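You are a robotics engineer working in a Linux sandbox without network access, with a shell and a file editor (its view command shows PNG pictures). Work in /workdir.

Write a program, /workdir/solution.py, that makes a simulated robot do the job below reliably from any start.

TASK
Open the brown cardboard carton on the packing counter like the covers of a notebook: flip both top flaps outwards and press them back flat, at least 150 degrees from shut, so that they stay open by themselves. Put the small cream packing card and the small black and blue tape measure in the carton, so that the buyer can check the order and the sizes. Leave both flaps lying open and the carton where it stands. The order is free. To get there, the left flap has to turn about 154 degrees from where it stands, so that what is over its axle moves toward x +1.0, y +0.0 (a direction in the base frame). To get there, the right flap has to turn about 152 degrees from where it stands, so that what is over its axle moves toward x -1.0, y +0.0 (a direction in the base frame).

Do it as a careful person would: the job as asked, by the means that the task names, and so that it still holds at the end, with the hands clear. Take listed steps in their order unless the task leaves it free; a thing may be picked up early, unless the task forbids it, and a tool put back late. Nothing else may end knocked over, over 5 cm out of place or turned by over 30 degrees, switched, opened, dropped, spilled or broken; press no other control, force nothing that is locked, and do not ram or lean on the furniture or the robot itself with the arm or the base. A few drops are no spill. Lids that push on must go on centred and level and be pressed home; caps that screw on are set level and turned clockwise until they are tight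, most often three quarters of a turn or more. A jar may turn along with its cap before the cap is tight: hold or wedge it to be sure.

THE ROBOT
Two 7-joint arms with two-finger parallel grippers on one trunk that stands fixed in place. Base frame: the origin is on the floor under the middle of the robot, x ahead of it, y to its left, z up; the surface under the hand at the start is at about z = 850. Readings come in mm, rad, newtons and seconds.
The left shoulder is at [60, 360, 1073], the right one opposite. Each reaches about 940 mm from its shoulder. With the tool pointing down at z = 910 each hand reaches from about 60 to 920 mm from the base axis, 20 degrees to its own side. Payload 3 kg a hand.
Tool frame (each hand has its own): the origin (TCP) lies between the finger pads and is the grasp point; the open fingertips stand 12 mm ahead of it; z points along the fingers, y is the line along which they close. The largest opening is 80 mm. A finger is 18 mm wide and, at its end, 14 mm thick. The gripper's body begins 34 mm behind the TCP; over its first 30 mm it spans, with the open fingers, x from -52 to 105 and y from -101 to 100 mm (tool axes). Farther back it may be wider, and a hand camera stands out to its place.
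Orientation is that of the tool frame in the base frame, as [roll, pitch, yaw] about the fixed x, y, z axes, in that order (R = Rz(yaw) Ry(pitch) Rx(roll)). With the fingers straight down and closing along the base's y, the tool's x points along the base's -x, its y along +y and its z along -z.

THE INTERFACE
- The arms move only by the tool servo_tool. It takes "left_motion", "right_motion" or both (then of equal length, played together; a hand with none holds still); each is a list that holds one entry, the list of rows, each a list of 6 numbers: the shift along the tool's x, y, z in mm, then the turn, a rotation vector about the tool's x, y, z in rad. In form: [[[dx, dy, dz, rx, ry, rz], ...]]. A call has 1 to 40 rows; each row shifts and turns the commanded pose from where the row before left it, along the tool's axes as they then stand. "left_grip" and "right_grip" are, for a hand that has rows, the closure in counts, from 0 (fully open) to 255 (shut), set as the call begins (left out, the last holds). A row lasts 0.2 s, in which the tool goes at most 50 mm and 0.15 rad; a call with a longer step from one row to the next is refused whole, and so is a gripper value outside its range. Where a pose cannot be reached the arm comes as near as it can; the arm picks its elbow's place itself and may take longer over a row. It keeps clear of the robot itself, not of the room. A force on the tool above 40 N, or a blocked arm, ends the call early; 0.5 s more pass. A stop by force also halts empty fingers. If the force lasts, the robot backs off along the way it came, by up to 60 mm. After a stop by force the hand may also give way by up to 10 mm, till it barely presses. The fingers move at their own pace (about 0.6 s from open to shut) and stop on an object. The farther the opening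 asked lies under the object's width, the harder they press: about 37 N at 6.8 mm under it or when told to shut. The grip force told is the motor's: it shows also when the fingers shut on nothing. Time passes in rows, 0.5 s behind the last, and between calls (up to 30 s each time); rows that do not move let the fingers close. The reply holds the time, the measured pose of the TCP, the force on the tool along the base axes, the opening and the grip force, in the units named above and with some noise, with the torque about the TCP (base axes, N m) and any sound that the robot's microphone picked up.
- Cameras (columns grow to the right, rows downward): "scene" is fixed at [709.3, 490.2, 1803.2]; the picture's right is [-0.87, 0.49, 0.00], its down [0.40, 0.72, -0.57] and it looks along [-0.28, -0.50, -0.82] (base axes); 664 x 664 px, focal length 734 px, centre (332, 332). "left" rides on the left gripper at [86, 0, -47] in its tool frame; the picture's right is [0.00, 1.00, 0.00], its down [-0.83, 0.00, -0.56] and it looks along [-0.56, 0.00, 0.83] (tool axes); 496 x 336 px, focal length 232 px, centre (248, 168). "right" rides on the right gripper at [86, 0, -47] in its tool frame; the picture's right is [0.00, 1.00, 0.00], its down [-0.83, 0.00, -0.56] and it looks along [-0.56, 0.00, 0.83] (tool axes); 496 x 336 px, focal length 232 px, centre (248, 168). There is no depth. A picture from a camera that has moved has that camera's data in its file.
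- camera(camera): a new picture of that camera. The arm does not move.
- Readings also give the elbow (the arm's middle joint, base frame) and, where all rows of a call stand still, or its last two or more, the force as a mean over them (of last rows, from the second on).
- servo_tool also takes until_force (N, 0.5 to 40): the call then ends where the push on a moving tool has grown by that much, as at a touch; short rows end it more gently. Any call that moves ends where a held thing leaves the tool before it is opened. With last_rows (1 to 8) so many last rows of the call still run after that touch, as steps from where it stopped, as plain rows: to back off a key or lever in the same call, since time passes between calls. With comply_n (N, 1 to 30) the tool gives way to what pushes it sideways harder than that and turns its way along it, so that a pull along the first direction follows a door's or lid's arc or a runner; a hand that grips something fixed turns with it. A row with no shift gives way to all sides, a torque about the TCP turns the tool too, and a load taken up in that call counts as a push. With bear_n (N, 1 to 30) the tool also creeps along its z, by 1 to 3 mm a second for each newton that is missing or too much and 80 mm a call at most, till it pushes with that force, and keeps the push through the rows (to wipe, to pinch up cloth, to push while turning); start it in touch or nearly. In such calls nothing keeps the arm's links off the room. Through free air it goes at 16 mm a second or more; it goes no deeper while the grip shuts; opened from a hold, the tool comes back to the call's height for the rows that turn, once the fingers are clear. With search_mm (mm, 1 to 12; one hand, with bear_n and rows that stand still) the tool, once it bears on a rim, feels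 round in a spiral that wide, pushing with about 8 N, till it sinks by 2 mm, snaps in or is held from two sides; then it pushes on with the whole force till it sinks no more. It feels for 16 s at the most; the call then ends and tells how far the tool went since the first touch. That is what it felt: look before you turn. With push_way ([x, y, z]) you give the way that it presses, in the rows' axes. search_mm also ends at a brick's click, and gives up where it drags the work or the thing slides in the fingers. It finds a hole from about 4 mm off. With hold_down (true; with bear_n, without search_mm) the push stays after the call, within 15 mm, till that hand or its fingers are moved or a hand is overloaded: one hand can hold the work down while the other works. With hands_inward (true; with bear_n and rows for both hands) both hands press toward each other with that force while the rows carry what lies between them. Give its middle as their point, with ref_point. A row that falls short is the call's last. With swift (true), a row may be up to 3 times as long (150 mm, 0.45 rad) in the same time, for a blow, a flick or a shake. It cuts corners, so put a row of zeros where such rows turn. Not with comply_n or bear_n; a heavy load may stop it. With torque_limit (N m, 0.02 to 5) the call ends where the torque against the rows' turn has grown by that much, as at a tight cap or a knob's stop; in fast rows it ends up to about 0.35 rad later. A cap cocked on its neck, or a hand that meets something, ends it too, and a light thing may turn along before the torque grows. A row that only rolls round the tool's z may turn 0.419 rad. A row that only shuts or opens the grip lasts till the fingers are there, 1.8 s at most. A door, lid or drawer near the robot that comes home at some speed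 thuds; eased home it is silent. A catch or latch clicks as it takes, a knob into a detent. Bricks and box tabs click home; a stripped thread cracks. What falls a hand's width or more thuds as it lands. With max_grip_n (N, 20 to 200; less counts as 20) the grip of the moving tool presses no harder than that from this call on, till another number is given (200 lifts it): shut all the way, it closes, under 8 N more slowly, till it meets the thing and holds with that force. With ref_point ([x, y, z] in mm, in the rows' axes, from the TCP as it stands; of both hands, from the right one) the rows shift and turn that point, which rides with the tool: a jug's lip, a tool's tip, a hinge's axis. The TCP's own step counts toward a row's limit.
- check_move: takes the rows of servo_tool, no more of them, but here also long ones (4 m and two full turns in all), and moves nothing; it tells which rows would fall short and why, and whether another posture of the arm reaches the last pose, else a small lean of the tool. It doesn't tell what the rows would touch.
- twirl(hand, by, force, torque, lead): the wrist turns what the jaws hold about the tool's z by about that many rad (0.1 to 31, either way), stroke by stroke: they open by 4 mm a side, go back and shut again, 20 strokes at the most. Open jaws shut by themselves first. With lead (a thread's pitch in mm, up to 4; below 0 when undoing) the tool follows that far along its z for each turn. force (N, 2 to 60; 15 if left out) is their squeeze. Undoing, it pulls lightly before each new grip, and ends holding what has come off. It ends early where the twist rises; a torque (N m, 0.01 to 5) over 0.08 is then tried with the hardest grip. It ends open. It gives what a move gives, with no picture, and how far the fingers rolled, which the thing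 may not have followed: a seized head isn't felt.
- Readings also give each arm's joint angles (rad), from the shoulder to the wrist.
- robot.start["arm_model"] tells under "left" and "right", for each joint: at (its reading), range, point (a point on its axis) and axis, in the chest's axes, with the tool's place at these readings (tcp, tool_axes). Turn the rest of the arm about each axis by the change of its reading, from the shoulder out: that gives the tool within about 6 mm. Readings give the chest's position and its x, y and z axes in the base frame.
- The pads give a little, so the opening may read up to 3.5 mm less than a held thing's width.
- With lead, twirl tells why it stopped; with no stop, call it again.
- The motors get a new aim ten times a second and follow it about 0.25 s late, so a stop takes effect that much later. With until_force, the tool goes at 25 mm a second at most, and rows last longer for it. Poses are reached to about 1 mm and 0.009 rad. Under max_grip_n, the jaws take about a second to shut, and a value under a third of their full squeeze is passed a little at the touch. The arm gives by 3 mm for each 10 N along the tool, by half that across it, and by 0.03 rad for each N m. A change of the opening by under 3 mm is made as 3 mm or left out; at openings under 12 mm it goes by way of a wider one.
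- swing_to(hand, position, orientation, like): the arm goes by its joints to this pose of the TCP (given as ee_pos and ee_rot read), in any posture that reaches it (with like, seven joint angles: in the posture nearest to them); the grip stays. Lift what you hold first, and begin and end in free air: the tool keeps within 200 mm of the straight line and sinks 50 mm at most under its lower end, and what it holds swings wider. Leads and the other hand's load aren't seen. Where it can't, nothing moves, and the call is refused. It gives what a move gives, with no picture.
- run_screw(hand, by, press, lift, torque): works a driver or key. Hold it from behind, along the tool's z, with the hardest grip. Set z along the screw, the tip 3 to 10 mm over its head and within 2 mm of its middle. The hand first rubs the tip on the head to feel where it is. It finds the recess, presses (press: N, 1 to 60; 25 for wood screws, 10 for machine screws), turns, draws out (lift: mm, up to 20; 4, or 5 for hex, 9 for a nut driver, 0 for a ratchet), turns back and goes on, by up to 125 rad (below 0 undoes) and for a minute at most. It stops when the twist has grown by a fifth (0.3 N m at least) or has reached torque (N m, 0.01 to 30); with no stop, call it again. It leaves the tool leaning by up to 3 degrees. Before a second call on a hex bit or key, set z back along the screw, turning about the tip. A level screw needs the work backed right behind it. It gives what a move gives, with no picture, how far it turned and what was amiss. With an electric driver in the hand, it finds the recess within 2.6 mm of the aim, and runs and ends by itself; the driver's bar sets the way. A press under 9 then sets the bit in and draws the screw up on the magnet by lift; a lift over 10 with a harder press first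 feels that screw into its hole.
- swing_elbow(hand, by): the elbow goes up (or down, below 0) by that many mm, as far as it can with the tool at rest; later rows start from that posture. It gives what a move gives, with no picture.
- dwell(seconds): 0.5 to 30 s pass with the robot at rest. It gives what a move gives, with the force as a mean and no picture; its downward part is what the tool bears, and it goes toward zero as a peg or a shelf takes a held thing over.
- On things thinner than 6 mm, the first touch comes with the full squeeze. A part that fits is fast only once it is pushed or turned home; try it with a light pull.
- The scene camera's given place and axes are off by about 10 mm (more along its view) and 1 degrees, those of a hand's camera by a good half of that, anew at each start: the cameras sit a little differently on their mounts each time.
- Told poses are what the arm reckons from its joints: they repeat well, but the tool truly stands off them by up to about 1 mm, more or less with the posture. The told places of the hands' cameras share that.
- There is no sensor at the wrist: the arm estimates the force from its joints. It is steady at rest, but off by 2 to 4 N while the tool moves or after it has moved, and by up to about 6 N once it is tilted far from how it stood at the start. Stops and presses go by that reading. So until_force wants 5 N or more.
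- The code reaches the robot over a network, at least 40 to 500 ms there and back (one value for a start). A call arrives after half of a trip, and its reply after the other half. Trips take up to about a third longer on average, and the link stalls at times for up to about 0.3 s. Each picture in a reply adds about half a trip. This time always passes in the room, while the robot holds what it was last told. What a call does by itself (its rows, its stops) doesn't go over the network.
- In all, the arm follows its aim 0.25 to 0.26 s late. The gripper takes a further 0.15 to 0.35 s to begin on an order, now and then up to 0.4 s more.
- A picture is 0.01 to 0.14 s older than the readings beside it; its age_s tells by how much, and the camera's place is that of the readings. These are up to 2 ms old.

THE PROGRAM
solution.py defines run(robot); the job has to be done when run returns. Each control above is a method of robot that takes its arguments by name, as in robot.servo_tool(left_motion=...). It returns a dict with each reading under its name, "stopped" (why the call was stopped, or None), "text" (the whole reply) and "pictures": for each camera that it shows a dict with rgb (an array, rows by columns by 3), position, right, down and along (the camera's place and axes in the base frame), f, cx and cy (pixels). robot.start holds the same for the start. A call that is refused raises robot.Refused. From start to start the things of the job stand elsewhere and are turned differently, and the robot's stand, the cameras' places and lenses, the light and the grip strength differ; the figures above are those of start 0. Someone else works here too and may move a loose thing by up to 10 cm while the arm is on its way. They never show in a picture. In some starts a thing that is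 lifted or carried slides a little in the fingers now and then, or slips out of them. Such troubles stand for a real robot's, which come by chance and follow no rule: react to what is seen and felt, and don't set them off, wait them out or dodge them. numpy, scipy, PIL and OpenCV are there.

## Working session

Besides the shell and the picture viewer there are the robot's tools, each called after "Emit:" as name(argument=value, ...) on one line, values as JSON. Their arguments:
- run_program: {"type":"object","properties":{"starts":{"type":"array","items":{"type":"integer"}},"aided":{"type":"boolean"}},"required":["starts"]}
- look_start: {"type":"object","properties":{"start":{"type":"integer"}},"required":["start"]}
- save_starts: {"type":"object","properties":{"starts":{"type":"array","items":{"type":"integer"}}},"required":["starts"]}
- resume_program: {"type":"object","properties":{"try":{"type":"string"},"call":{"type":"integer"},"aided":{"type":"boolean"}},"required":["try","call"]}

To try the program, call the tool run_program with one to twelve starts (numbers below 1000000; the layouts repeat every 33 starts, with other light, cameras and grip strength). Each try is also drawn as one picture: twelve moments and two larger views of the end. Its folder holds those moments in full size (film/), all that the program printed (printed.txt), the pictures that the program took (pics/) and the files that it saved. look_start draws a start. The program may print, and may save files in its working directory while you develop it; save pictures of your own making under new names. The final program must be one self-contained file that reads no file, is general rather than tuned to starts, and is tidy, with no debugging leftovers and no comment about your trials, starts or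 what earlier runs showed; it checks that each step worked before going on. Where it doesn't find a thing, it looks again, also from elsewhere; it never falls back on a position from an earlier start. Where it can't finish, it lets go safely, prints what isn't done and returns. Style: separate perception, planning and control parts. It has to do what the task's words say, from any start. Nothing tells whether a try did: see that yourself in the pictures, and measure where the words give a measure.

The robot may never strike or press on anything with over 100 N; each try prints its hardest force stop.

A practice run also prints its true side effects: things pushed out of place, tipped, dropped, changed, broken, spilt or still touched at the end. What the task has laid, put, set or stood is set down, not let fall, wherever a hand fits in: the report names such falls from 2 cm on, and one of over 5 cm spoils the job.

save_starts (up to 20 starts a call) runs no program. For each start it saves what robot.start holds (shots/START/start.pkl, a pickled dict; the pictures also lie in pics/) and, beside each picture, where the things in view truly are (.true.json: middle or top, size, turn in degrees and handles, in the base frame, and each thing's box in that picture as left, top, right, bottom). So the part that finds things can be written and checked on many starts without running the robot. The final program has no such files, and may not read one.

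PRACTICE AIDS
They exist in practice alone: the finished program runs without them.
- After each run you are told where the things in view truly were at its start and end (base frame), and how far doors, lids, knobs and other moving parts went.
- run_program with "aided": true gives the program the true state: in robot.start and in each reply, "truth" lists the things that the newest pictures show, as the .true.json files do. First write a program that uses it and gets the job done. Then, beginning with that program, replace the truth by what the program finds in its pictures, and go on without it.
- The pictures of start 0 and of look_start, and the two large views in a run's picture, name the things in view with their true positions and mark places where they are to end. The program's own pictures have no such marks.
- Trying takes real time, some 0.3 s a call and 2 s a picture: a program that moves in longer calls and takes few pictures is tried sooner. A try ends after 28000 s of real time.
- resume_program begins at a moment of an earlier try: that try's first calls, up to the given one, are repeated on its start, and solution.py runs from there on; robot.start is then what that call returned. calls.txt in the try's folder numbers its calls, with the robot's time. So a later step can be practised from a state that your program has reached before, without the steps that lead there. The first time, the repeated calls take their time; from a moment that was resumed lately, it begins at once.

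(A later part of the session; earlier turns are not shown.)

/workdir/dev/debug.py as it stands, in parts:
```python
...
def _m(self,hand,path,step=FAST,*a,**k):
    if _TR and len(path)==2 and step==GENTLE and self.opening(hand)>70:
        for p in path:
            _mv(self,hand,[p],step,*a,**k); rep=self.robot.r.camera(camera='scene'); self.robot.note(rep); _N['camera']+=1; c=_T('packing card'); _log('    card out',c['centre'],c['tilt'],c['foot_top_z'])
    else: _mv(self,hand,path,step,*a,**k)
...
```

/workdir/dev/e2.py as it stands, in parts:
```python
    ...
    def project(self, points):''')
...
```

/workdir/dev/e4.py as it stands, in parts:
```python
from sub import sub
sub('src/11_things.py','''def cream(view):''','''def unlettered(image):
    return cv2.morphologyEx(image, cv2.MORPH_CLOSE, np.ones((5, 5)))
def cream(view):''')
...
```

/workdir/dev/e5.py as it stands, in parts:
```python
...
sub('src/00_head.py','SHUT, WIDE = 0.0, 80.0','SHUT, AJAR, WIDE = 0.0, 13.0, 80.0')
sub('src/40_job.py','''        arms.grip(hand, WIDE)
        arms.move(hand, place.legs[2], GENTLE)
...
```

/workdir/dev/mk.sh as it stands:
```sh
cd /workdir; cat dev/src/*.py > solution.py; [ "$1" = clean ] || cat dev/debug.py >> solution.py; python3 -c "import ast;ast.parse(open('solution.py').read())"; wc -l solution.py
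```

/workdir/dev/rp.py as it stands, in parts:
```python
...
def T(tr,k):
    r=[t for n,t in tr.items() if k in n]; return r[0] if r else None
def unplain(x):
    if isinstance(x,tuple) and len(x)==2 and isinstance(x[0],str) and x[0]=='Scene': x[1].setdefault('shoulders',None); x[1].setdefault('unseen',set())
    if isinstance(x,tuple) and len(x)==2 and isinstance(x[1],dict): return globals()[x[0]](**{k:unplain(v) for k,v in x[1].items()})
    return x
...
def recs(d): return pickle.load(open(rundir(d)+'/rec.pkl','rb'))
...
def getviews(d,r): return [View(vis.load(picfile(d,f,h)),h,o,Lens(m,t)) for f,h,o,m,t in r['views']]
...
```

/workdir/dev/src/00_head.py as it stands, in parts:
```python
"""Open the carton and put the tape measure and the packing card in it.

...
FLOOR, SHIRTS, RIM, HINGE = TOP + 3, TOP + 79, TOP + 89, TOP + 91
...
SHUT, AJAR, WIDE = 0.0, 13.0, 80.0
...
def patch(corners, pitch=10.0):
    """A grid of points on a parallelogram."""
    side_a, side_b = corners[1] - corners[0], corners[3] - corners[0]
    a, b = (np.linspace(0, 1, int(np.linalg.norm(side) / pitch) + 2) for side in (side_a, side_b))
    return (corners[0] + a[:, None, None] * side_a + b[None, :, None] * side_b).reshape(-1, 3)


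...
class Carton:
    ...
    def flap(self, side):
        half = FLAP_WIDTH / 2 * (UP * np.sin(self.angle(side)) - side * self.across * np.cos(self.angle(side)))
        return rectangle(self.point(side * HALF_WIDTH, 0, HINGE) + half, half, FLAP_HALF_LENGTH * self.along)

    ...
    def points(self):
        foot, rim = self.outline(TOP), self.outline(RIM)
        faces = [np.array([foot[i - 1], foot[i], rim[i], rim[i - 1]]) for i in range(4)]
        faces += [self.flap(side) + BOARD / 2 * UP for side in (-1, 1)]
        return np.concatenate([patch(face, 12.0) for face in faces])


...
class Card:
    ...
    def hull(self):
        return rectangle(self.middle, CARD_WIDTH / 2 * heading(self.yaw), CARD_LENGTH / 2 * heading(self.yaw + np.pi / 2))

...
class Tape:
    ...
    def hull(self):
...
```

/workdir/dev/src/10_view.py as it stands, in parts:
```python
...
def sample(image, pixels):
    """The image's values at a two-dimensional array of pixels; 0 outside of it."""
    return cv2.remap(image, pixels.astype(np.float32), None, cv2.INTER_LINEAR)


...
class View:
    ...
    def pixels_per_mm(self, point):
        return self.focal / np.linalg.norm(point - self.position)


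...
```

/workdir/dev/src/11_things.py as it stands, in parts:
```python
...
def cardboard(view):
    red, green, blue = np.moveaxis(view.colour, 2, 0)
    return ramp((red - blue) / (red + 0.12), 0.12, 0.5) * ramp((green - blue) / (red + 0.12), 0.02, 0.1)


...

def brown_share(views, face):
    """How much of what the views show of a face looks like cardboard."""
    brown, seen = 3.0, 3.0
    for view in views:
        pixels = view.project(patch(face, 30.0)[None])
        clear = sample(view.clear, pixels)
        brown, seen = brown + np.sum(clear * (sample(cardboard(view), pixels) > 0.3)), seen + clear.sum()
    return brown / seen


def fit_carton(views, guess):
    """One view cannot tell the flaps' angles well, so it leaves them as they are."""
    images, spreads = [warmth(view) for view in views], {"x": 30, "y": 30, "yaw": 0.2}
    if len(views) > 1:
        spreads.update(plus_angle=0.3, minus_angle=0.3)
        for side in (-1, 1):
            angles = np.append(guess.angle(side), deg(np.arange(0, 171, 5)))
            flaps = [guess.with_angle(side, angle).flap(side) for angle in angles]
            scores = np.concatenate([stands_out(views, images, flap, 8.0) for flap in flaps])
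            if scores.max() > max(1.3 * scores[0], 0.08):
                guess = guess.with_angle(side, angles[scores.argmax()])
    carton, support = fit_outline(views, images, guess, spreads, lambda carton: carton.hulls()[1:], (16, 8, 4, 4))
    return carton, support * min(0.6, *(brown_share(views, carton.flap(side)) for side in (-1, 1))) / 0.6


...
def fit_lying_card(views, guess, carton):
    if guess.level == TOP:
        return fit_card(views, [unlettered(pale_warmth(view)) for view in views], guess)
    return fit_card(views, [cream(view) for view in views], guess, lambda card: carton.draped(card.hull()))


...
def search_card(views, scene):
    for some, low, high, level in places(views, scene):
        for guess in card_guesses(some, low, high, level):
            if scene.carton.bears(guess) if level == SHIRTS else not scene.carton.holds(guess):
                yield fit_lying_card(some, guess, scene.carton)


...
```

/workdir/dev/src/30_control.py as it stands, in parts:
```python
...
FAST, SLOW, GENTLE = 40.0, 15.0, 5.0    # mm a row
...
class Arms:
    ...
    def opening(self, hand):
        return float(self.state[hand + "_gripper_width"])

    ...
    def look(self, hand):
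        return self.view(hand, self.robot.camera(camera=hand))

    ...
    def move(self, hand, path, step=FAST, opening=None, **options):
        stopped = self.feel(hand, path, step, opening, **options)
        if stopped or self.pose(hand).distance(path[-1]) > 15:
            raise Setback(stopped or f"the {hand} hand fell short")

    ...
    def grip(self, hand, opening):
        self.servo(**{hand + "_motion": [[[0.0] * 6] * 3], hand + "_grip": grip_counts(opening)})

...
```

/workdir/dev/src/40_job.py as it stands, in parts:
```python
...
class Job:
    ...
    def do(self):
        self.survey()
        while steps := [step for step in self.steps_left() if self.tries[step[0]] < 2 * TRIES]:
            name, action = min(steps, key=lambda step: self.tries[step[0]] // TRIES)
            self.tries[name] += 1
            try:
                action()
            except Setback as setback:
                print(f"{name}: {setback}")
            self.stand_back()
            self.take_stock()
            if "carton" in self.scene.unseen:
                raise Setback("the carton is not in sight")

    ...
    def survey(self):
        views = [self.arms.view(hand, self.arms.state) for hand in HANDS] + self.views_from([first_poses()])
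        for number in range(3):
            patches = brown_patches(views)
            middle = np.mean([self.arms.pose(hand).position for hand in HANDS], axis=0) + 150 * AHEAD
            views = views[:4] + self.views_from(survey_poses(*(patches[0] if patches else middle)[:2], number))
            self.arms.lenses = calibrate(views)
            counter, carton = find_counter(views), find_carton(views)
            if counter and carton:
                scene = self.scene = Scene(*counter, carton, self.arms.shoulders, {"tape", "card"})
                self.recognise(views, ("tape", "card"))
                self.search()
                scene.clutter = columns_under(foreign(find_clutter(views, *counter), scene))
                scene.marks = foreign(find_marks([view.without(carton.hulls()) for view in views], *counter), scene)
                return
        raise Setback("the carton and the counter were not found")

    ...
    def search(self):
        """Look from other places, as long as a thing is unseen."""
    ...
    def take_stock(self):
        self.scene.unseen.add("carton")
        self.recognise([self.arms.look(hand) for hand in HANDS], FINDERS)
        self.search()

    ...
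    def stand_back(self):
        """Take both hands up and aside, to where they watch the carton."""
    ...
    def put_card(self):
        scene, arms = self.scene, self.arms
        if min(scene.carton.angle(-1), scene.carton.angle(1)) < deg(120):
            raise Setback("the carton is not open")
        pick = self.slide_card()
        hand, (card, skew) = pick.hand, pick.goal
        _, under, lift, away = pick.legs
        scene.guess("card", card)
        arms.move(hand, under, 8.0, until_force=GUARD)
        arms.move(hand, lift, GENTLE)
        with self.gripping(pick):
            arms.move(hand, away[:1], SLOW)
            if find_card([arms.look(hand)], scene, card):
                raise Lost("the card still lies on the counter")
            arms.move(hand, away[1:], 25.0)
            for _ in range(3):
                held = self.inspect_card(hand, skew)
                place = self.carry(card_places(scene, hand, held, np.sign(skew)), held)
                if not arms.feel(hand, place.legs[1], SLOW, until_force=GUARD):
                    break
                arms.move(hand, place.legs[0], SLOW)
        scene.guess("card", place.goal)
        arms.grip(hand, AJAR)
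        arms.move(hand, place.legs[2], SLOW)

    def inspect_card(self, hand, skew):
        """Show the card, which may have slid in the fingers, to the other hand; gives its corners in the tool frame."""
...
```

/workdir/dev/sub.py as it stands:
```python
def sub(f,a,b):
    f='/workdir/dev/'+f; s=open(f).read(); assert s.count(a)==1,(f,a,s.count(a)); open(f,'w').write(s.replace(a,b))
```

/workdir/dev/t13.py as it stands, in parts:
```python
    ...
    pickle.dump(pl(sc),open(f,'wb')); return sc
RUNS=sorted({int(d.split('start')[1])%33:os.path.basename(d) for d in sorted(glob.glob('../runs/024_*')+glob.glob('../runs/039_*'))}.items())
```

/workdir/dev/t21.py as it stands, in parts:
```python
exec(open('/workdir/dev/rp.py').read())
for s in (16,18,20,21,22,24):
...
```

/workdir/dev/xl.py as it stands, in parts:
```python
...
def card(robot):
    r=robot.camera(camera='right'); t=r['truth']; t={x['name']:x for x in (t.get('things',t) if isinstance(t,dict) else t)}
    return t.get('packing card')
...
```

```bash
cd /workdir/dev; cat > t22.py <<'E'
exec(open('/workdir/dev/rp.py').read())
good=[];bad=[]
for d in sorted(glob.glob('../runs/039_*')+glob.glob('../runs/04[23]_*')):
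    R=recs(d)
    for i,r in enumerate(R):
        if r['fn']!='find_card' or not r['res']: continue
        c=unplain(r['res']); k=T(r['truth'],'packing card'); e=np.linalg.norm((c.middle-k['centre'])[:2])
        if e<30 and i%3: continue
        vs=getviews(d,r); pts=patch(c.middle+(c.hull()-c.middle)*0.8,8.0)[None]; out=[]
        for v in vs:
            p=v.project(pts); cl=sample(v.clear,p)>0.99
            if cl.mean()>0.3:
                col=sample(v.colour,p)[cl]; out.append((sample(cream(v),p)[cl].mean(),np.median(col[:,2]/col[:,0]),v.pixels_per_mm(c.middle)))
        (good if e<30 else bad).append((d[8:],i,len(vs),c.middle,np.round(max(out),2).tolist() if out else None))
for b in bad: print(b)
for g in sorted(good,key=lambda g:g[4] or [0])[:8]: print('good',g)
print(len(good),min(g[4][1] for g in good if g[4]))
E
python3 t22.py
```

```text
('039_start12', 37, 9, array([589.9, 827.1, 850.5]), [0.05, 0.49, 0.18])
('043_start12', 68, 2, array([590.4, 825.6, 850.5]), [0.05, 0.49, 0.18])
('043_start12', 78, 2, array([590.7, 824.5, 850.5]), [0.07, 0.5, 0.18])
('043_start16', 46, 9, array([883.5, -17.9, 850.5]), [0.23, 0.46, 0.31])
('043_start25', 68, 2, array([640.8, 875.4, 850.5]), [0.13, 0.51, 0.17])
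('043_start25', 72, 2, array([641.1, 874.3, 850.5]), [0.14, 0.52, 0.17])
good ('039_start13', 15, 2, array([ 410.3, -369.8,  850.5]), [0.29, 0.44, 0.26])
good ('042_start21', 15, 2, array([ 410.5, -319.4,  850.5]), [0.32, 0.46, 0.25])
good ('043_start16', 27, 2, array([690.3, -12.1, 929.5]), [0.35, 0.98, 0.42])
good ('042_start18', 24, 2, array([ 375.2, -463.1,  850.5]), [0.5, 0.96, 0.24])
good ('043_start12', 63, 2, array([583.6,  33.2, 929.5]), [0.52, 0.94, 0.39])
good ('039_start1', 6, 2, array([ 409.3, -321.3,  850.5]), [0.56, 0.95, 0.25])
good ('043_start16', 21, 1, array([ 355.4, -270.5,  850.5]), [0.57, 0.96, 1.19])
good ('043_start22', 33, 2, array([676.2,  25.8, 929.5]), [0.59, 0.95, 0.44])
117 0.44
```

```bash
cd /workdir/dev; sed -i 's/np.round(max(out),2).tolist() if out else None))/np.round(sorted(out,key=lambda o:-o[0]*(o[1]>0.75))[:2],2).tolist() if out else None))/; s/^print(len(good).*//; s/key=lambda g:g\[4\] or \[0\]/key=lambda g:g[4][0][0]*(g[4][0][1]>0.75) if g[4] else 0/; s/if e<30 and i%3: continue/if e<30 and (len(r["views"])>2 and i%3): continue/' t22.py; python3 t22.py
```

```text
('039_start12', 37, 9, array([589.9, 827.1, 850.5]), [[0.05, 0.49, 0.18]])
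('043_start12', 68, 2, array([590.4, 825.6, 850.5]), [[0.05, 0.49, 0.18]])
('043_start12', 78, 2, array([590.7, 824.5, 850.5]), [[0.07, 0.5, 0.18]])
('043_start16', 46, 9, array([883.5, -17.9, 850.5]), [[0.23, 0.46, 0.31], [0.12, 0.44, 0.4]])
('043_start25', 68, 2, array([640.8, 875.4, 850.5]), [[0.13, 0.51, 0.17]])
('043_start25', 72, 2, array([641.1, 874.3, 850.5]), [[0.14, 0.52, 0.17]])
good ('039_start13', 10, 2, array([ 410.6, -369.9,  850.5]), [[0.28, 0.44, 0.26]])
good ('039_start13', 15, 2, array([ 410.3, -369.8,  850.5]), [[0.29, 0.44, 0.26]])
good ('039_start8', 22, 1, array([ 363.4, -281.9,  850.5]), None)
good ('042_start21', 15, 2, array([ 410.5, -319.4,  850.5]), [[0.32, 0.46, 0.25]])
good ('043_start12', 50, 1, array([579.5,  43.5, 929.5]), None)
good ('043_start16', 28, 1, array([682.8, -11.7, 929.5]), None)
good ('043_start22', 34, 1, array([674.9,  27.7, 929.5]), None)
good ('043_start16', 27, 2, array([690.3, -12.1, 929.5]), [[0.35, 0.98, 0.42]])
```

```bash
cd /workdir/dev; cat > e6.py <<'E'
from sub import sub
sub('src/11_things.py','''def brown_share(views, face):
    """How much of what the views show of a face looks like cardboard."""
    brown, seen = 3.0, 3.0
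    for view in views:
        pixels = view.project(patch(face, 30.0)[None])
        clear = sample(view.clear, pixels)
        brown, seen = brown + np.sum(clear * (sample(cardboard(view), pixels) > 0.3)), seen + clear.sum()
    return brown / seen
''','''def colour_share(views, colour, points, if_hidden):
    """How much of what the views show of these points has a colour."""
    coloured, seen = 3.0 * if_hidden, 3.0
    for view in views:
        pixels = view.project(points[None])
        clear = sample(view.clear, pixels)
        coloured, seen = coloured + np.sum(clear * (sample(colour(view), pixels) > 0.3)), seen + clear.sum()
    return coloured / seen
''')
sub('src/11_things.py','''    return carton, support * min(0.6, *(brown_share(views, carton.flap(side)) for side in (-1, 1))) / 0.6
''','''    brown = min(colour_share(views, cardboard, patch(carton.flap(side), 30.0), 1) for side in (-1, 1))
    return carton, support * min(brown / 0.6, 1.0)
''')
sub('src/11_things.py','''                yield fit_lying_card(some, guess, scene.carton)
''','''                card, support = fit_lying_card(some, guess, scene.carton)
                if max(colour_share([view], cream, patch(card.hull()), 0) for view in some) > 0.45:
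                    yield card, support
''')
sub('src/40_job.py','''            self.stand_back()
            self.take_stock()
''','''            self.stand_back()
            self.take_stock()
            if self.scene.card and self.scene.card.level == FLOOR: return
''')
sub('src/40_job.py','''        self.search()

    def see(''','''        if self.scene.card and self.scene.card.level == FLOOR: return
        self.search()

    def see(''')
sub('src/40_job.py','''        arms.grip(hand, AJAR)
        arms.move(hand, place.legs[2], SLOW)
''','''        arms.grip(hand, AJAR)
        arms.move(hand, place.legs[2], SLOW)
        arms.look(hand)
''')
sub('debug.py','''    if _TR and len(path)==2 and step==GENTLE and self.opening(hand)>70:''','''    if _TR and len(path)==1 and step==SLOW and 8<self.opening(hand)<16:''')
E
python3 e6.py; sh mk.sh
```

```text
1757 solution.py
```

Emit:
run_program(starts=[26,27,12,28], aided=true)

```text
start 26: the program ran to its end; ended at 227 s after 148 calls; force stops 0; side effects: none; picture: runs/045_start26/film.png
truly, at the start (base frame, mm): left flap middle [532.0, 100.0, 952.0], turned to 10.8 degrees (shut 0.0, open 170.0); right flap middle [408.0, 100.0, 954.0], turned to 12.9 degrees (shut 0.0, open 170.0); packing card middle [360.0, -320.0, 850.0], turned -90.0 degrees; unsealed red-marked Brivenn t-shirt carton middle [470.0, 100.0, 895.0], turned -180.0 degrees; tape measure middle [424.0, 371.0, 883.0], turned 163.0 degrees; lid middle [750.0, 200.0, 1060.0], turned -90.0 degrees; bagged t-shirt middle [468.0, 98.0, 917.0]; bagged t-shirt middle [469.0, 101.0, 892.0]; rubber stamp middle [530.0, -230.0, 889.0], turned -90.0 degrees; iron plug middle [835.0, 540.0, 1050.0], turned -90.0 degrees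; bagged t-shirt middle [470.0, 103.0, 867.0]; tape dispenser middle [760.0, -20.0, 886.0], turned -90.0 degrees; ink pad middle [710.0, -220.0, 858.0], turned -90.0 degrees
truly, at the end (base frame, mm): left flap middle [643.0, 100.0, 951.0], turned to 169.8 degrees (shut 0.0, open 170.0); right flap middle [293.0, 101.0, 956.0], turned to 165.1 degrees (shut 0.0, open 170.0); packing card middle [458.0, -65.0, 889.0], turned 0.0 degrees; unsealed red-marked Brivenn t-shirt carton middle [468.0, 101.0, 895.0], turned 180.0 degrees; tape measure middle [411.0, 205.0, 962.0], turned 179.0 degrees; rubber stamp middle [530.0, -230.0, 889.0], turned -90.0 degrees
truly, parts that move: left flap turns from 0 (shut) to 170 (open) degrees: 10.8 at the start, 10.8 to 169.8 on the way, 169.8 at the end; right flap turns from 0 (shut) to 170 (open) degrees: 12.9 at the start, -0 to 165.1 on the way, 165.1 at the end; cash box key turns from 0 (shut) to 90 (open) degrees: 0 at the start, 0 to 0 on the way, 0 at the end; cash box lid turns from 0 (shut) to 105 (open) degrees: -0 at the start, -0 to -0 on the way, -0 at the end; top packing counter drawer slides from 0 (shut) to 488 (open) mm: 0 at the start, 0 to 0 on the way, 0 at the end
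put the card in: the card is not where it was
Not done: put the card in

start 27: the program ran to its end; ended at 258 s after 133 calls; force stops 1, the hardest at 40 N; side effects: none; picture: runs/045_start27/film.png
truly, at the start (base frame, mm): left flap middle [715.0, -52.0, 952.0], turned to 10.8 degrees (shut 0.0, open 170.0); right flap middle [592.0, -34.0, 954.0], turned to 12.9 degrees (shut 0.0, open 170.0); packing card middle [460.0, -420.0, 850.0], turned -90.0 degrees; unsealed red-marked Brivenn t-shirt carton middle [654.0, -43.0, 895.0], turned 172.0 degrees; tape measure middle [563.0, 256.0, 883.0], turned -66.0 degrees; rubber stamp middle [630.0, -330.0, 889.0], turned -90.0 degrees; lid middle [850.0, 100.0, 1060.0], turned -90.0 degrees; bagged t-shirt middle [652.0, -45.0, 917.0]; bagged t-shirt middle [653.0, -42.0, 892.0]; ink pad middle [810.0, -320.0, 858.0], turned -90.0 degrees; bagged t-shirt middle [655.0, -40.0, 867.0]; cash box key middle [706.0, -559.0, 886.0], turned to 0.0 degrees (shut 0.0, open 90.0); water bottle middle [850.0, 100.0, 956.0], turned -90.0 degrees
truly, at the end (base frame, mm): left flap middle [817.0, -73.0, 953.0], turned to 168.3 degrees (shut 0.0, open 170.0); right flap middle [468.0, -103.0, 955.0], turned to 165.8 degrees (shut 0.0, open 170.0); packing card middle [667.0, -252.0, 888.0], turned 5.0 degrees; unsealed red-marked Brivenn t-shirt carton middle [642.0, -88.0, 895.0], turned -175.0 degrees; tape measure middle [578.0, 11.0, 962.0], turned 5.0 degrees; rubber stamp middle [630.0, -330.0, 889.0], turned -90.0 degrees
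truly, parts that move: left flap turns from 0 (shut) to 170 (open) degrees: 10.8 at the start, 10.8 to 168.3 on the way, 168.3 at the end; right flap turns from 0 (shut) to 170 (open) degrees: 12.9 at the start, -0 to 165.8 on the way, 165.8 at the end; cash box key turns from 0 (shut) to 90 (open) degrees: 0 at the start, 0 to 0 on the way, 0 at the end; cash box lid turns from 0 (shut) to 105 (open) degrees: -0 at the start, -0 to -0 on the way, -0 at the end; top packing counter drawer slides from 0 (shut) to 488 (open) mm: 0 at the start, 0 to 0 on the way, 0 at the end
open the far flap: stopped in row 20 (right hand): the force on the tool passed its limit at 40 N (the readings are from after the stop); the commanded pose is now the measured one
Not done: put the card in

start 12: the program ran to its end; ended at 250 s after 155 calls; force stops 0; side effects: packing card was let fall 2 cm into its place; picture: runs/045_start12/film.png
truly, at the start (base frame, mm): left flap middle [684.0, -97.0, 952.0], turned to 10.8 degrees (shut 0.0, open 170.0); right flap middle [642.0, 20.0, 954.0], turned to 12.9 degrees (shut 0.0, open 170.0); packing card middle [560.0, -470.0, 850.0], turned -90.0 degrees; unsealed red-marked Brivenn t-shirt carton middle [663.0, -39.0, 895.0], turned 110.0 degrees; tape measure middle [706.0, 213.0, 883.0], turned 3.0 degrees; bagged t-shirt middle [660.0, -38.0, 917.0]
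truly, at the end (base frame, mm): left flap middle [724.0, -203.0, 954.0], turned to 167.3 degrees (shut 0.0, open 170.0); right flap middle [603.0, 125.0, 955.0], turned to 166.3 degrees (shut 0.0, open 170.0); packing card middle [503.0, -79.0, 888.0], turned -70.0 degrees; unsealed red-marked Brivenn t-shirt carton middle [663.0, -39.0, 895.0], turned 110.0 degrees; tape measure middle [604.0, -124.0, 961.0], turned 20.0 degrees
truly, parts that move: left flap turns from 0 (shut) to 170 (open) degrees: 10.8 at the start, 10.8 to 167.3 on the way, 167.3 at the end; right flap turns from 0 (shut) to 170 (open) degrees: 12.9 at the start, 1.2 to 166.3 on the way, 166.3 at the end; top packing counter drawer slides from 0 (shut) to 488 (open) mm: 0 at the start, 0 to 0 on the way, 0 at the end; cash box key turns from 0 (shut) to 90 (open) degrees: 0 at the start, 0 to 0 on the way, 0 at the end; cash box lid turns from 0 (shut) to 105 (open) degrees: -0 at the start, -0 to -0 on the way, -0 at the end; iron heat dial turns from 0 (shut) to 270 (open) degrees: 0 at the start, 0 to 0 on the way, 0 at the end
Not done: put the card in

start 28: the program ran to its end; ended at 217 s after 119 calls; force stops 0; side effects: packing card was let fall 2 cm into its place; picture: runs/045_start28/film.png
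truly, at the start (base frame, mm): left flap middle [631.0, 235.0, 952.0], turned to 10.8 degrees (shut 0.0, open 170.0); right flap middle [535.0, 155.0, 954.0], turned to 12.9 degrees (shut 0.0, open 170.0); packing card middle [460.0, -270.0, 850.0], turned -90.0 degrees; unsealed red-marked Brivenn t-shirt carton middle [583.0, 195.0, 895.0], turned -140.0 degrees; tape measure middle [453.0, 482.0, 883.0], turned -164.0 degrees; bagged t-shirt middle [583.0, 192.0, 917.0]; bagged t-shirt middle [582.0, 195.0, 892.0]; rubber stamp middle [630.0, -180.0, 889.0], turned -90.0 degrees
truly, at the end (base frame, mm): left flap middle [716.0, 308.0, 955.0], turned to 165.8 degrees (shut 0.0, open 170.0); right flap middle [450.0, 81.0, 954.0], turned to 166.9 degrees (shut 0.0, open 170.0); packing card middle [681.0, 62.0, 888.0], turned 40.0 degrees; unsealed red-marked Brivenn t-shirt carton middle [583.0, 194.0, 895.0], turned -140.0 degrees; tape measure middle [470.0, 238.0, 962.0], turned -140.0 degrees; rubber stamp middle [630.0, -180.0, 889.0], turned -90.0 degrees
truly, parts that move: left flap turns from 0 (shut) to 170 (open) degrees: 10.8 at the start, 2.5 to 165.8 on the way, 165.8 at the end; right flap turns from 0 (shut) to 170 (open) degrees: 12.9 at the start, 12.9 to 166.9 on the way, 166.9 at the end; cash box key turns from 0 (shut) to 90 (open) degrees: 0 at the start, 0 to 0 on the way, 0 at the end; cash box lid turns from 0 (shut) to 105 (open) degrees: -0 at the start, -0 to -0 on the way, -0 at the end; top packing counter drawer slides from 0 (shut) to 488 (open) mm: 0 at the start, 0 to 0 on the way, 0 at the end
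Not done: put the card in
```

```bash
cd /workdir/dev; wc -l src/*.py; cat src/00_head.py
```

```text
  285 src/00_head.py
  156 src/10_view.py
  280 src/11_things.py
   93 src/12_room.py
  426 src/20_plan.py
  108 src/30_control.py
  318 src/40_job.py
 1666 total
"""Open the carton and put the tape measure and the packing card in it.

The order of work is: the flap away from the tape measure, the tape measure, the other flap (which
might have covered it), the card. A flap is hooked with the shut fingers and swung over. The card is
slid part way over the counter's edge, scooped up by its faces and let down on the lower finger.

Units are mm, rad and N, in the robot's base frame unless said otherwise.
"""
import copy
import itertools
from collections import Counter
from contextlib import contextmanager
from dataclasses import dataclass, replace
from functools import cache, partial
from typing import NamedTuple

import cv2
import numpy as np
from scipy import ndimage
from scipy.optimize import least_squares
from scipy.spatial import cKDTree
from scipy.spatial.transform import Rotation

deg = np.radians
AHEAD, LEFT, UP = np.eye(3)
HANDS = ("left", "right")
OTHER = {"left": "right", "right": "left"}

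# The counter and the things of the job.
TOP = 850.0
HANDLE_DEPTH, HANDLE_TOP = 40.0, TOP - 48   # the cupboard handles below the counter's edge
HALF_WIDTH, HALF_LENGTH = 118.5, 185.0      # the carton, across and along its hinges
FLOOR, SHIRTS, RIM, HINGE = TOP + 3, TOP + 79, TOP + 89, TOP + 91
SHIRTS_HALF_WIDTH, SHIRTS_HALF_LENGTH = 108.0, 138.0
FLAP_WIDTH, FLAP_HALF_LENGTH, BOARD = 114.0, 183.0, 3.0
FLAP_FLAT = deg(166)                        # where a flap is left
FLAP_OPEN = deg(157)                        # the 150 degrees asked for, and a margin for measuring
CARD_LENGTH, CARD_WIDTH = 127.0, 76.0
TAPE_LENGTH, TAPE_THICKNESS, TAPE_HEIGHT = 72.0, 32.0, 67.0

# The hand, in its tool frame.
SHUT, AJAR, WIDE = 0.0, 13.0, 80.0
TIP, FINGER_HALF_WIDTH = 12.0, 9.0
CAMERA_PLACE = np.array([86.0, 0.0, -47.0])
CAMERA_PITCH = deg(34.3)
CAMERA_AXES = np.array([[0.0, -np.cos(CAMERA_PITCH), -np.sin(CAMERA_PITCH)],
                        [1.0, 0.0, 0.0],
                        [0.0, -np.sin(CAMERA_PITCH), np.cos(CAMERA_PITCH)]])
PADS = (np.array([9.0, 0.0, -2.6]) - CAMERA_PLACE) @ CAMERA_AXES    # their middle as the camera sees it, in its axes


class Setback(Exception):
    """A step did not work out; the job takes stock and goes on from what it then sees."""


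class Lost(Setback):
    """The fingers hold nothing."""


# ======================================================================================
# Geometry
# ======================================================================================

def unit(vector):
    return vector / np.linalg.norm(vector, axis=-1, keepdims=True)


def heading(yaw):
    return np.array([np.cos(yaw), np.sin(yaw), 0.0])


def folded(yaw):
    """The same line's direction, within a quarter turn of 0."""
    return (yaw + np.pi / 2) % np.pi - np.pi / 2


def yaw_between(a, b):
    """The turn about the upright from one direction to another, seen from above."""
    return np.arctan2(np.cross(a, b)[2], a[:2] @ b[:2])


def turn(rotation_vector):
    return Rotation.from_rotvec(rotation_vector).as_matrix()


def frame(z, x):
    """The axes whose z is given and whose x is as near to the given one as it can be."""
    z = unit(z)
    x = unit(x - z * (x @ z))
    return np.column_stack([x, np.cross(z, x), z])


def at_height(point, z):
    return np.array([point[0], point[1], z])


def rectangle(middle, half_a, half_b):
    return np.array([middle + i * half_a + j * half_b for i, j in ((-1, -1), (1, -1), (1, 1), (-1, 1))])


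def patch(corners, pitch=10.0):
    """A grid of points on a parallelogram."""
    side_a, side_b = corners[1] - corners[0], corners[3] - corners[0]
    a, b = (np.linspace(0, 1, int(np.linalg.norm(side) / pitch) + 2) for side in (side_a, side_b))
    return (corners[0] + a[:, None, None] * side_a + b[None, :, None] * side_b).reshape(-1, 3)


class Pose(NamedTuple):
    position: np.ndarray
    axes: np.ndarray

    def shifted(self, shift):
        return Pose(self.position + shift, self.axes)

    def carried(self, thing, goal):
        """This pose, moved along with a thing that goes to its goal."""
        rotation = turn((goal.yaw - thing.yaw) * UP)
        return Pose(goal.middle + rotation @ (self.position - thing.middle), rotation @ self.axes)

    def local(self, points):
        return (points - self.position) @ self.axes

    def placed(self, points):
        return self.position + points @ self.axes.T

    def turn_to(self, other):
        """The rotation vector, in this pose's axes, that leads to the other's axes."""
        return Rotation.from_matrix(self.axes.T @ other.axes).as_rotvec()

    def distance(self, other):
        """A measure in mm of both shift and turn."""
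        return np.linalg.norm(other.position - self.position) + 100 * np.linalg.norm(self.turn_to(other))


def in_steps(path, step, angle):
    """The poses that divide a path into steps no longer than these, without its first."""
    poses = []
    for a, b in zip(path, path[1:]):
        shift, twist = b.position - a.position, a.turn_to(b)
        count = int(max(np.linalg.norm(shift) / step, np.linalg.norm(twist) / angle)) + 1
        poses += [Pose(a.position + shift * part, a.axes @ turn(twist * part))
                  for part in np.arange(1, count + 1) / count]
    return poses


@dataclass(frozen=True)
class Carton:
    """Flap `side` (+1 or -1) has its hinge at side * HALF_WIDTH along `across`."""
    x: float
    y: float
    yaw: float
    plus_angle: float
    minus_angle: float

    @property
    def middle(self):
        return self.point(0, 0, TOP)

    @property
    def across(self):
        return heading(self.yaw)

    @property
    def along(self):
        return heading(self.yaw + np.pi / 2)

    def point(self, across, along, z):
        return np.array([self.x, self.y, z]) + across * self.across + along * self.along

    def local(self, points):
        """Coordinates across and along, from the middle."""
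        return (points - self.middle) @ np.column_stack([self.across, self.along])

    def angle(self, side):
        return self.plus_angle if side > 0 else self.minus_angle

    def with_angle(self, side, angle):
        return replace(self, **{"plus_angle" if side > 0 else "minus_angle": angle})

    def flap(self, side):
        half = FLAP_WIDTH / 2 * (UP * np.sin(self.angle(side)) - side * self.across * np.cos(self.angle(side)))
        return rectangle(self.point(side * HALF_WIDTH, 0, HINGE) + half, half, FLAP_HALF_LENGTH * self.along)

    def bears(self, thing):
        """Whether a thing's middle is over the inside of the carton, or of an open flap."""
        across, along = self.local(thing.middle)
        width = HALF_WIDTH + FLAP_WIDTH * max(0, -np.cos(self.angle(across)))
        return abs(across) < width and abs(along) < HALF_LENGTH and self.angle(across) > deg(60)

    def holds(self, thing):
        """Whether a thing lies within the walls, with no part of it on a flap."""
        return self.bears(thing) and np.abs(self.local(thing.hull())[:, 0]).max() < HALF_WIDTH + 2

    def draped(self, points):
        """The points, let down on the shirts or on an open flap."""
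        across = self.local(points)[..., :1]
        out, slope = np.abs(across) - HALF_WIDTH, -np.tan(np.where(across > 0, self.plus_angle, self.minus_angle))
        z = np.interp(out, (-5, 0), (SHIRTS, HINGE + BOARD / 2)) + np.maximum(out, 0) * np.clip(slope, 0, 1)
        return np.concatenate([points[..., :2], z], axis=-1)

    def outline(self, z):
        return rectangle(self.point(0, 0, z), HALF_WIDTH * self.across, HALF_LENGTH * self.along)

    def hulls(self):
        return [np.concatenate([self.outline(TOP), self.outline(HINGE)]), self.flap(1), self.flap(-1)]

    def may_hide(self, point, eye):
        """False if both lie beyond the same end or side of the carton."""
        extent, both = self.local(np.concatenate(self.hulls())), self.local(np.array([point, eye]))
        return not np.any((both > extent.max(0)).all(0) | (both < extent.min(0)).all(0))

    def points(self):
        foot, rim = self.outline(TOP), self.outline(RIM)
        faces = [np.array([foot[i - 1], foot[i], rim[i], rim[i - 1]]) for i in range(4)]
        faces += [self.flap(side) + BOARD / 2 * UP for side in (-1, 1)]
        return np.concatenate([patch(face, 12.0) for face in faces])


@dataclass(frozen=True)
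class Card:
    """It lies flat at height `level`; `yaw` is the direction of its short sides."""
    x: float
    y: float
    yaw: float
    level: float

    @property
    def middle(self):
        return np.array([self.x, self.y, self.level + 0.5])

    def hull(self):
        return rectangle(self.middle, CARD_WIDTH / 2 * heading(self.yaw), CARD_LENGTH / 2 * heading(self.yaw + np.pi / 2))

    def gaps(self, points):
        """How far the points are from the card's outline, seen from above; below 0 within it."""
        local = (points - self.middle) @ np.column_stack([heading(self.yaw), heading(self.yaw + np.pi / 2)])
        return np.max(np.abs(local) - np.array([CARD_WIDTH, CARD_LENGTH]) / 2, axis=1)


@dataclass(frozen=True)
class Tape:
    """The D-shaped case stands on its flat base or lies on a side; `yaw` is the direction of its length."""
    x: float
    y: float
    yaw: float
    level: float
    upright: bool

    @property
    def middle(self):
        return np.array([self.x, self.y, self.level + (TAPE_HEIGHT if self.upright else TAPE_THICKNESS) / 2])

    def hull(self):
        circle = np.array([heading(angle) for angle in np.arange(16) * np.pi / 8])
        case = np.concatenate([circle[:9], [(-1, -1, 0), (1, -1, 0)]]) * [TAPE_LENGTH / 2 - 1, TAPE_HEIGHT / 2, 0]
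        half = np.concatenate([case + (TAPE_THICKNESS / 2 - 1) * UP, 24 * circle[::2] + (TAPE_THICKNESS / 2 + 1.5) * UP])
        sideways = heading(self.yaw + np.pi / 2)
        axes = np.array([heading(self.yaw), *((UP, sideways) if self.upright else (sideways, UP))])
        return self.middle + np.concatenate([half, half * [1, 1, -1]]) @ axes


@dataclass
class Scene:
    """What is known of the room."""
    edge: float
    wall: float
    carton: Carton
    shoulders: dict
    unseen: set                     # the things whose place is None or a guess, till they are seen again
    clutter: np.ndarray = None      # points in the other things that stand on the counter
    marks: np.ndarray = None        # points where the counter is not bare
    card: Card = None
    tape: Tape = None

    def known(self, name):
        return None if name in self.unseen else getattr(self, name)

    def guess(self, name, thing):
        setattr(self, name, thing)
        self.unseen.add(name)

    def packed(self, name):
        return name not in self.unseen and self.carton.holds(getattr(self, name))
```

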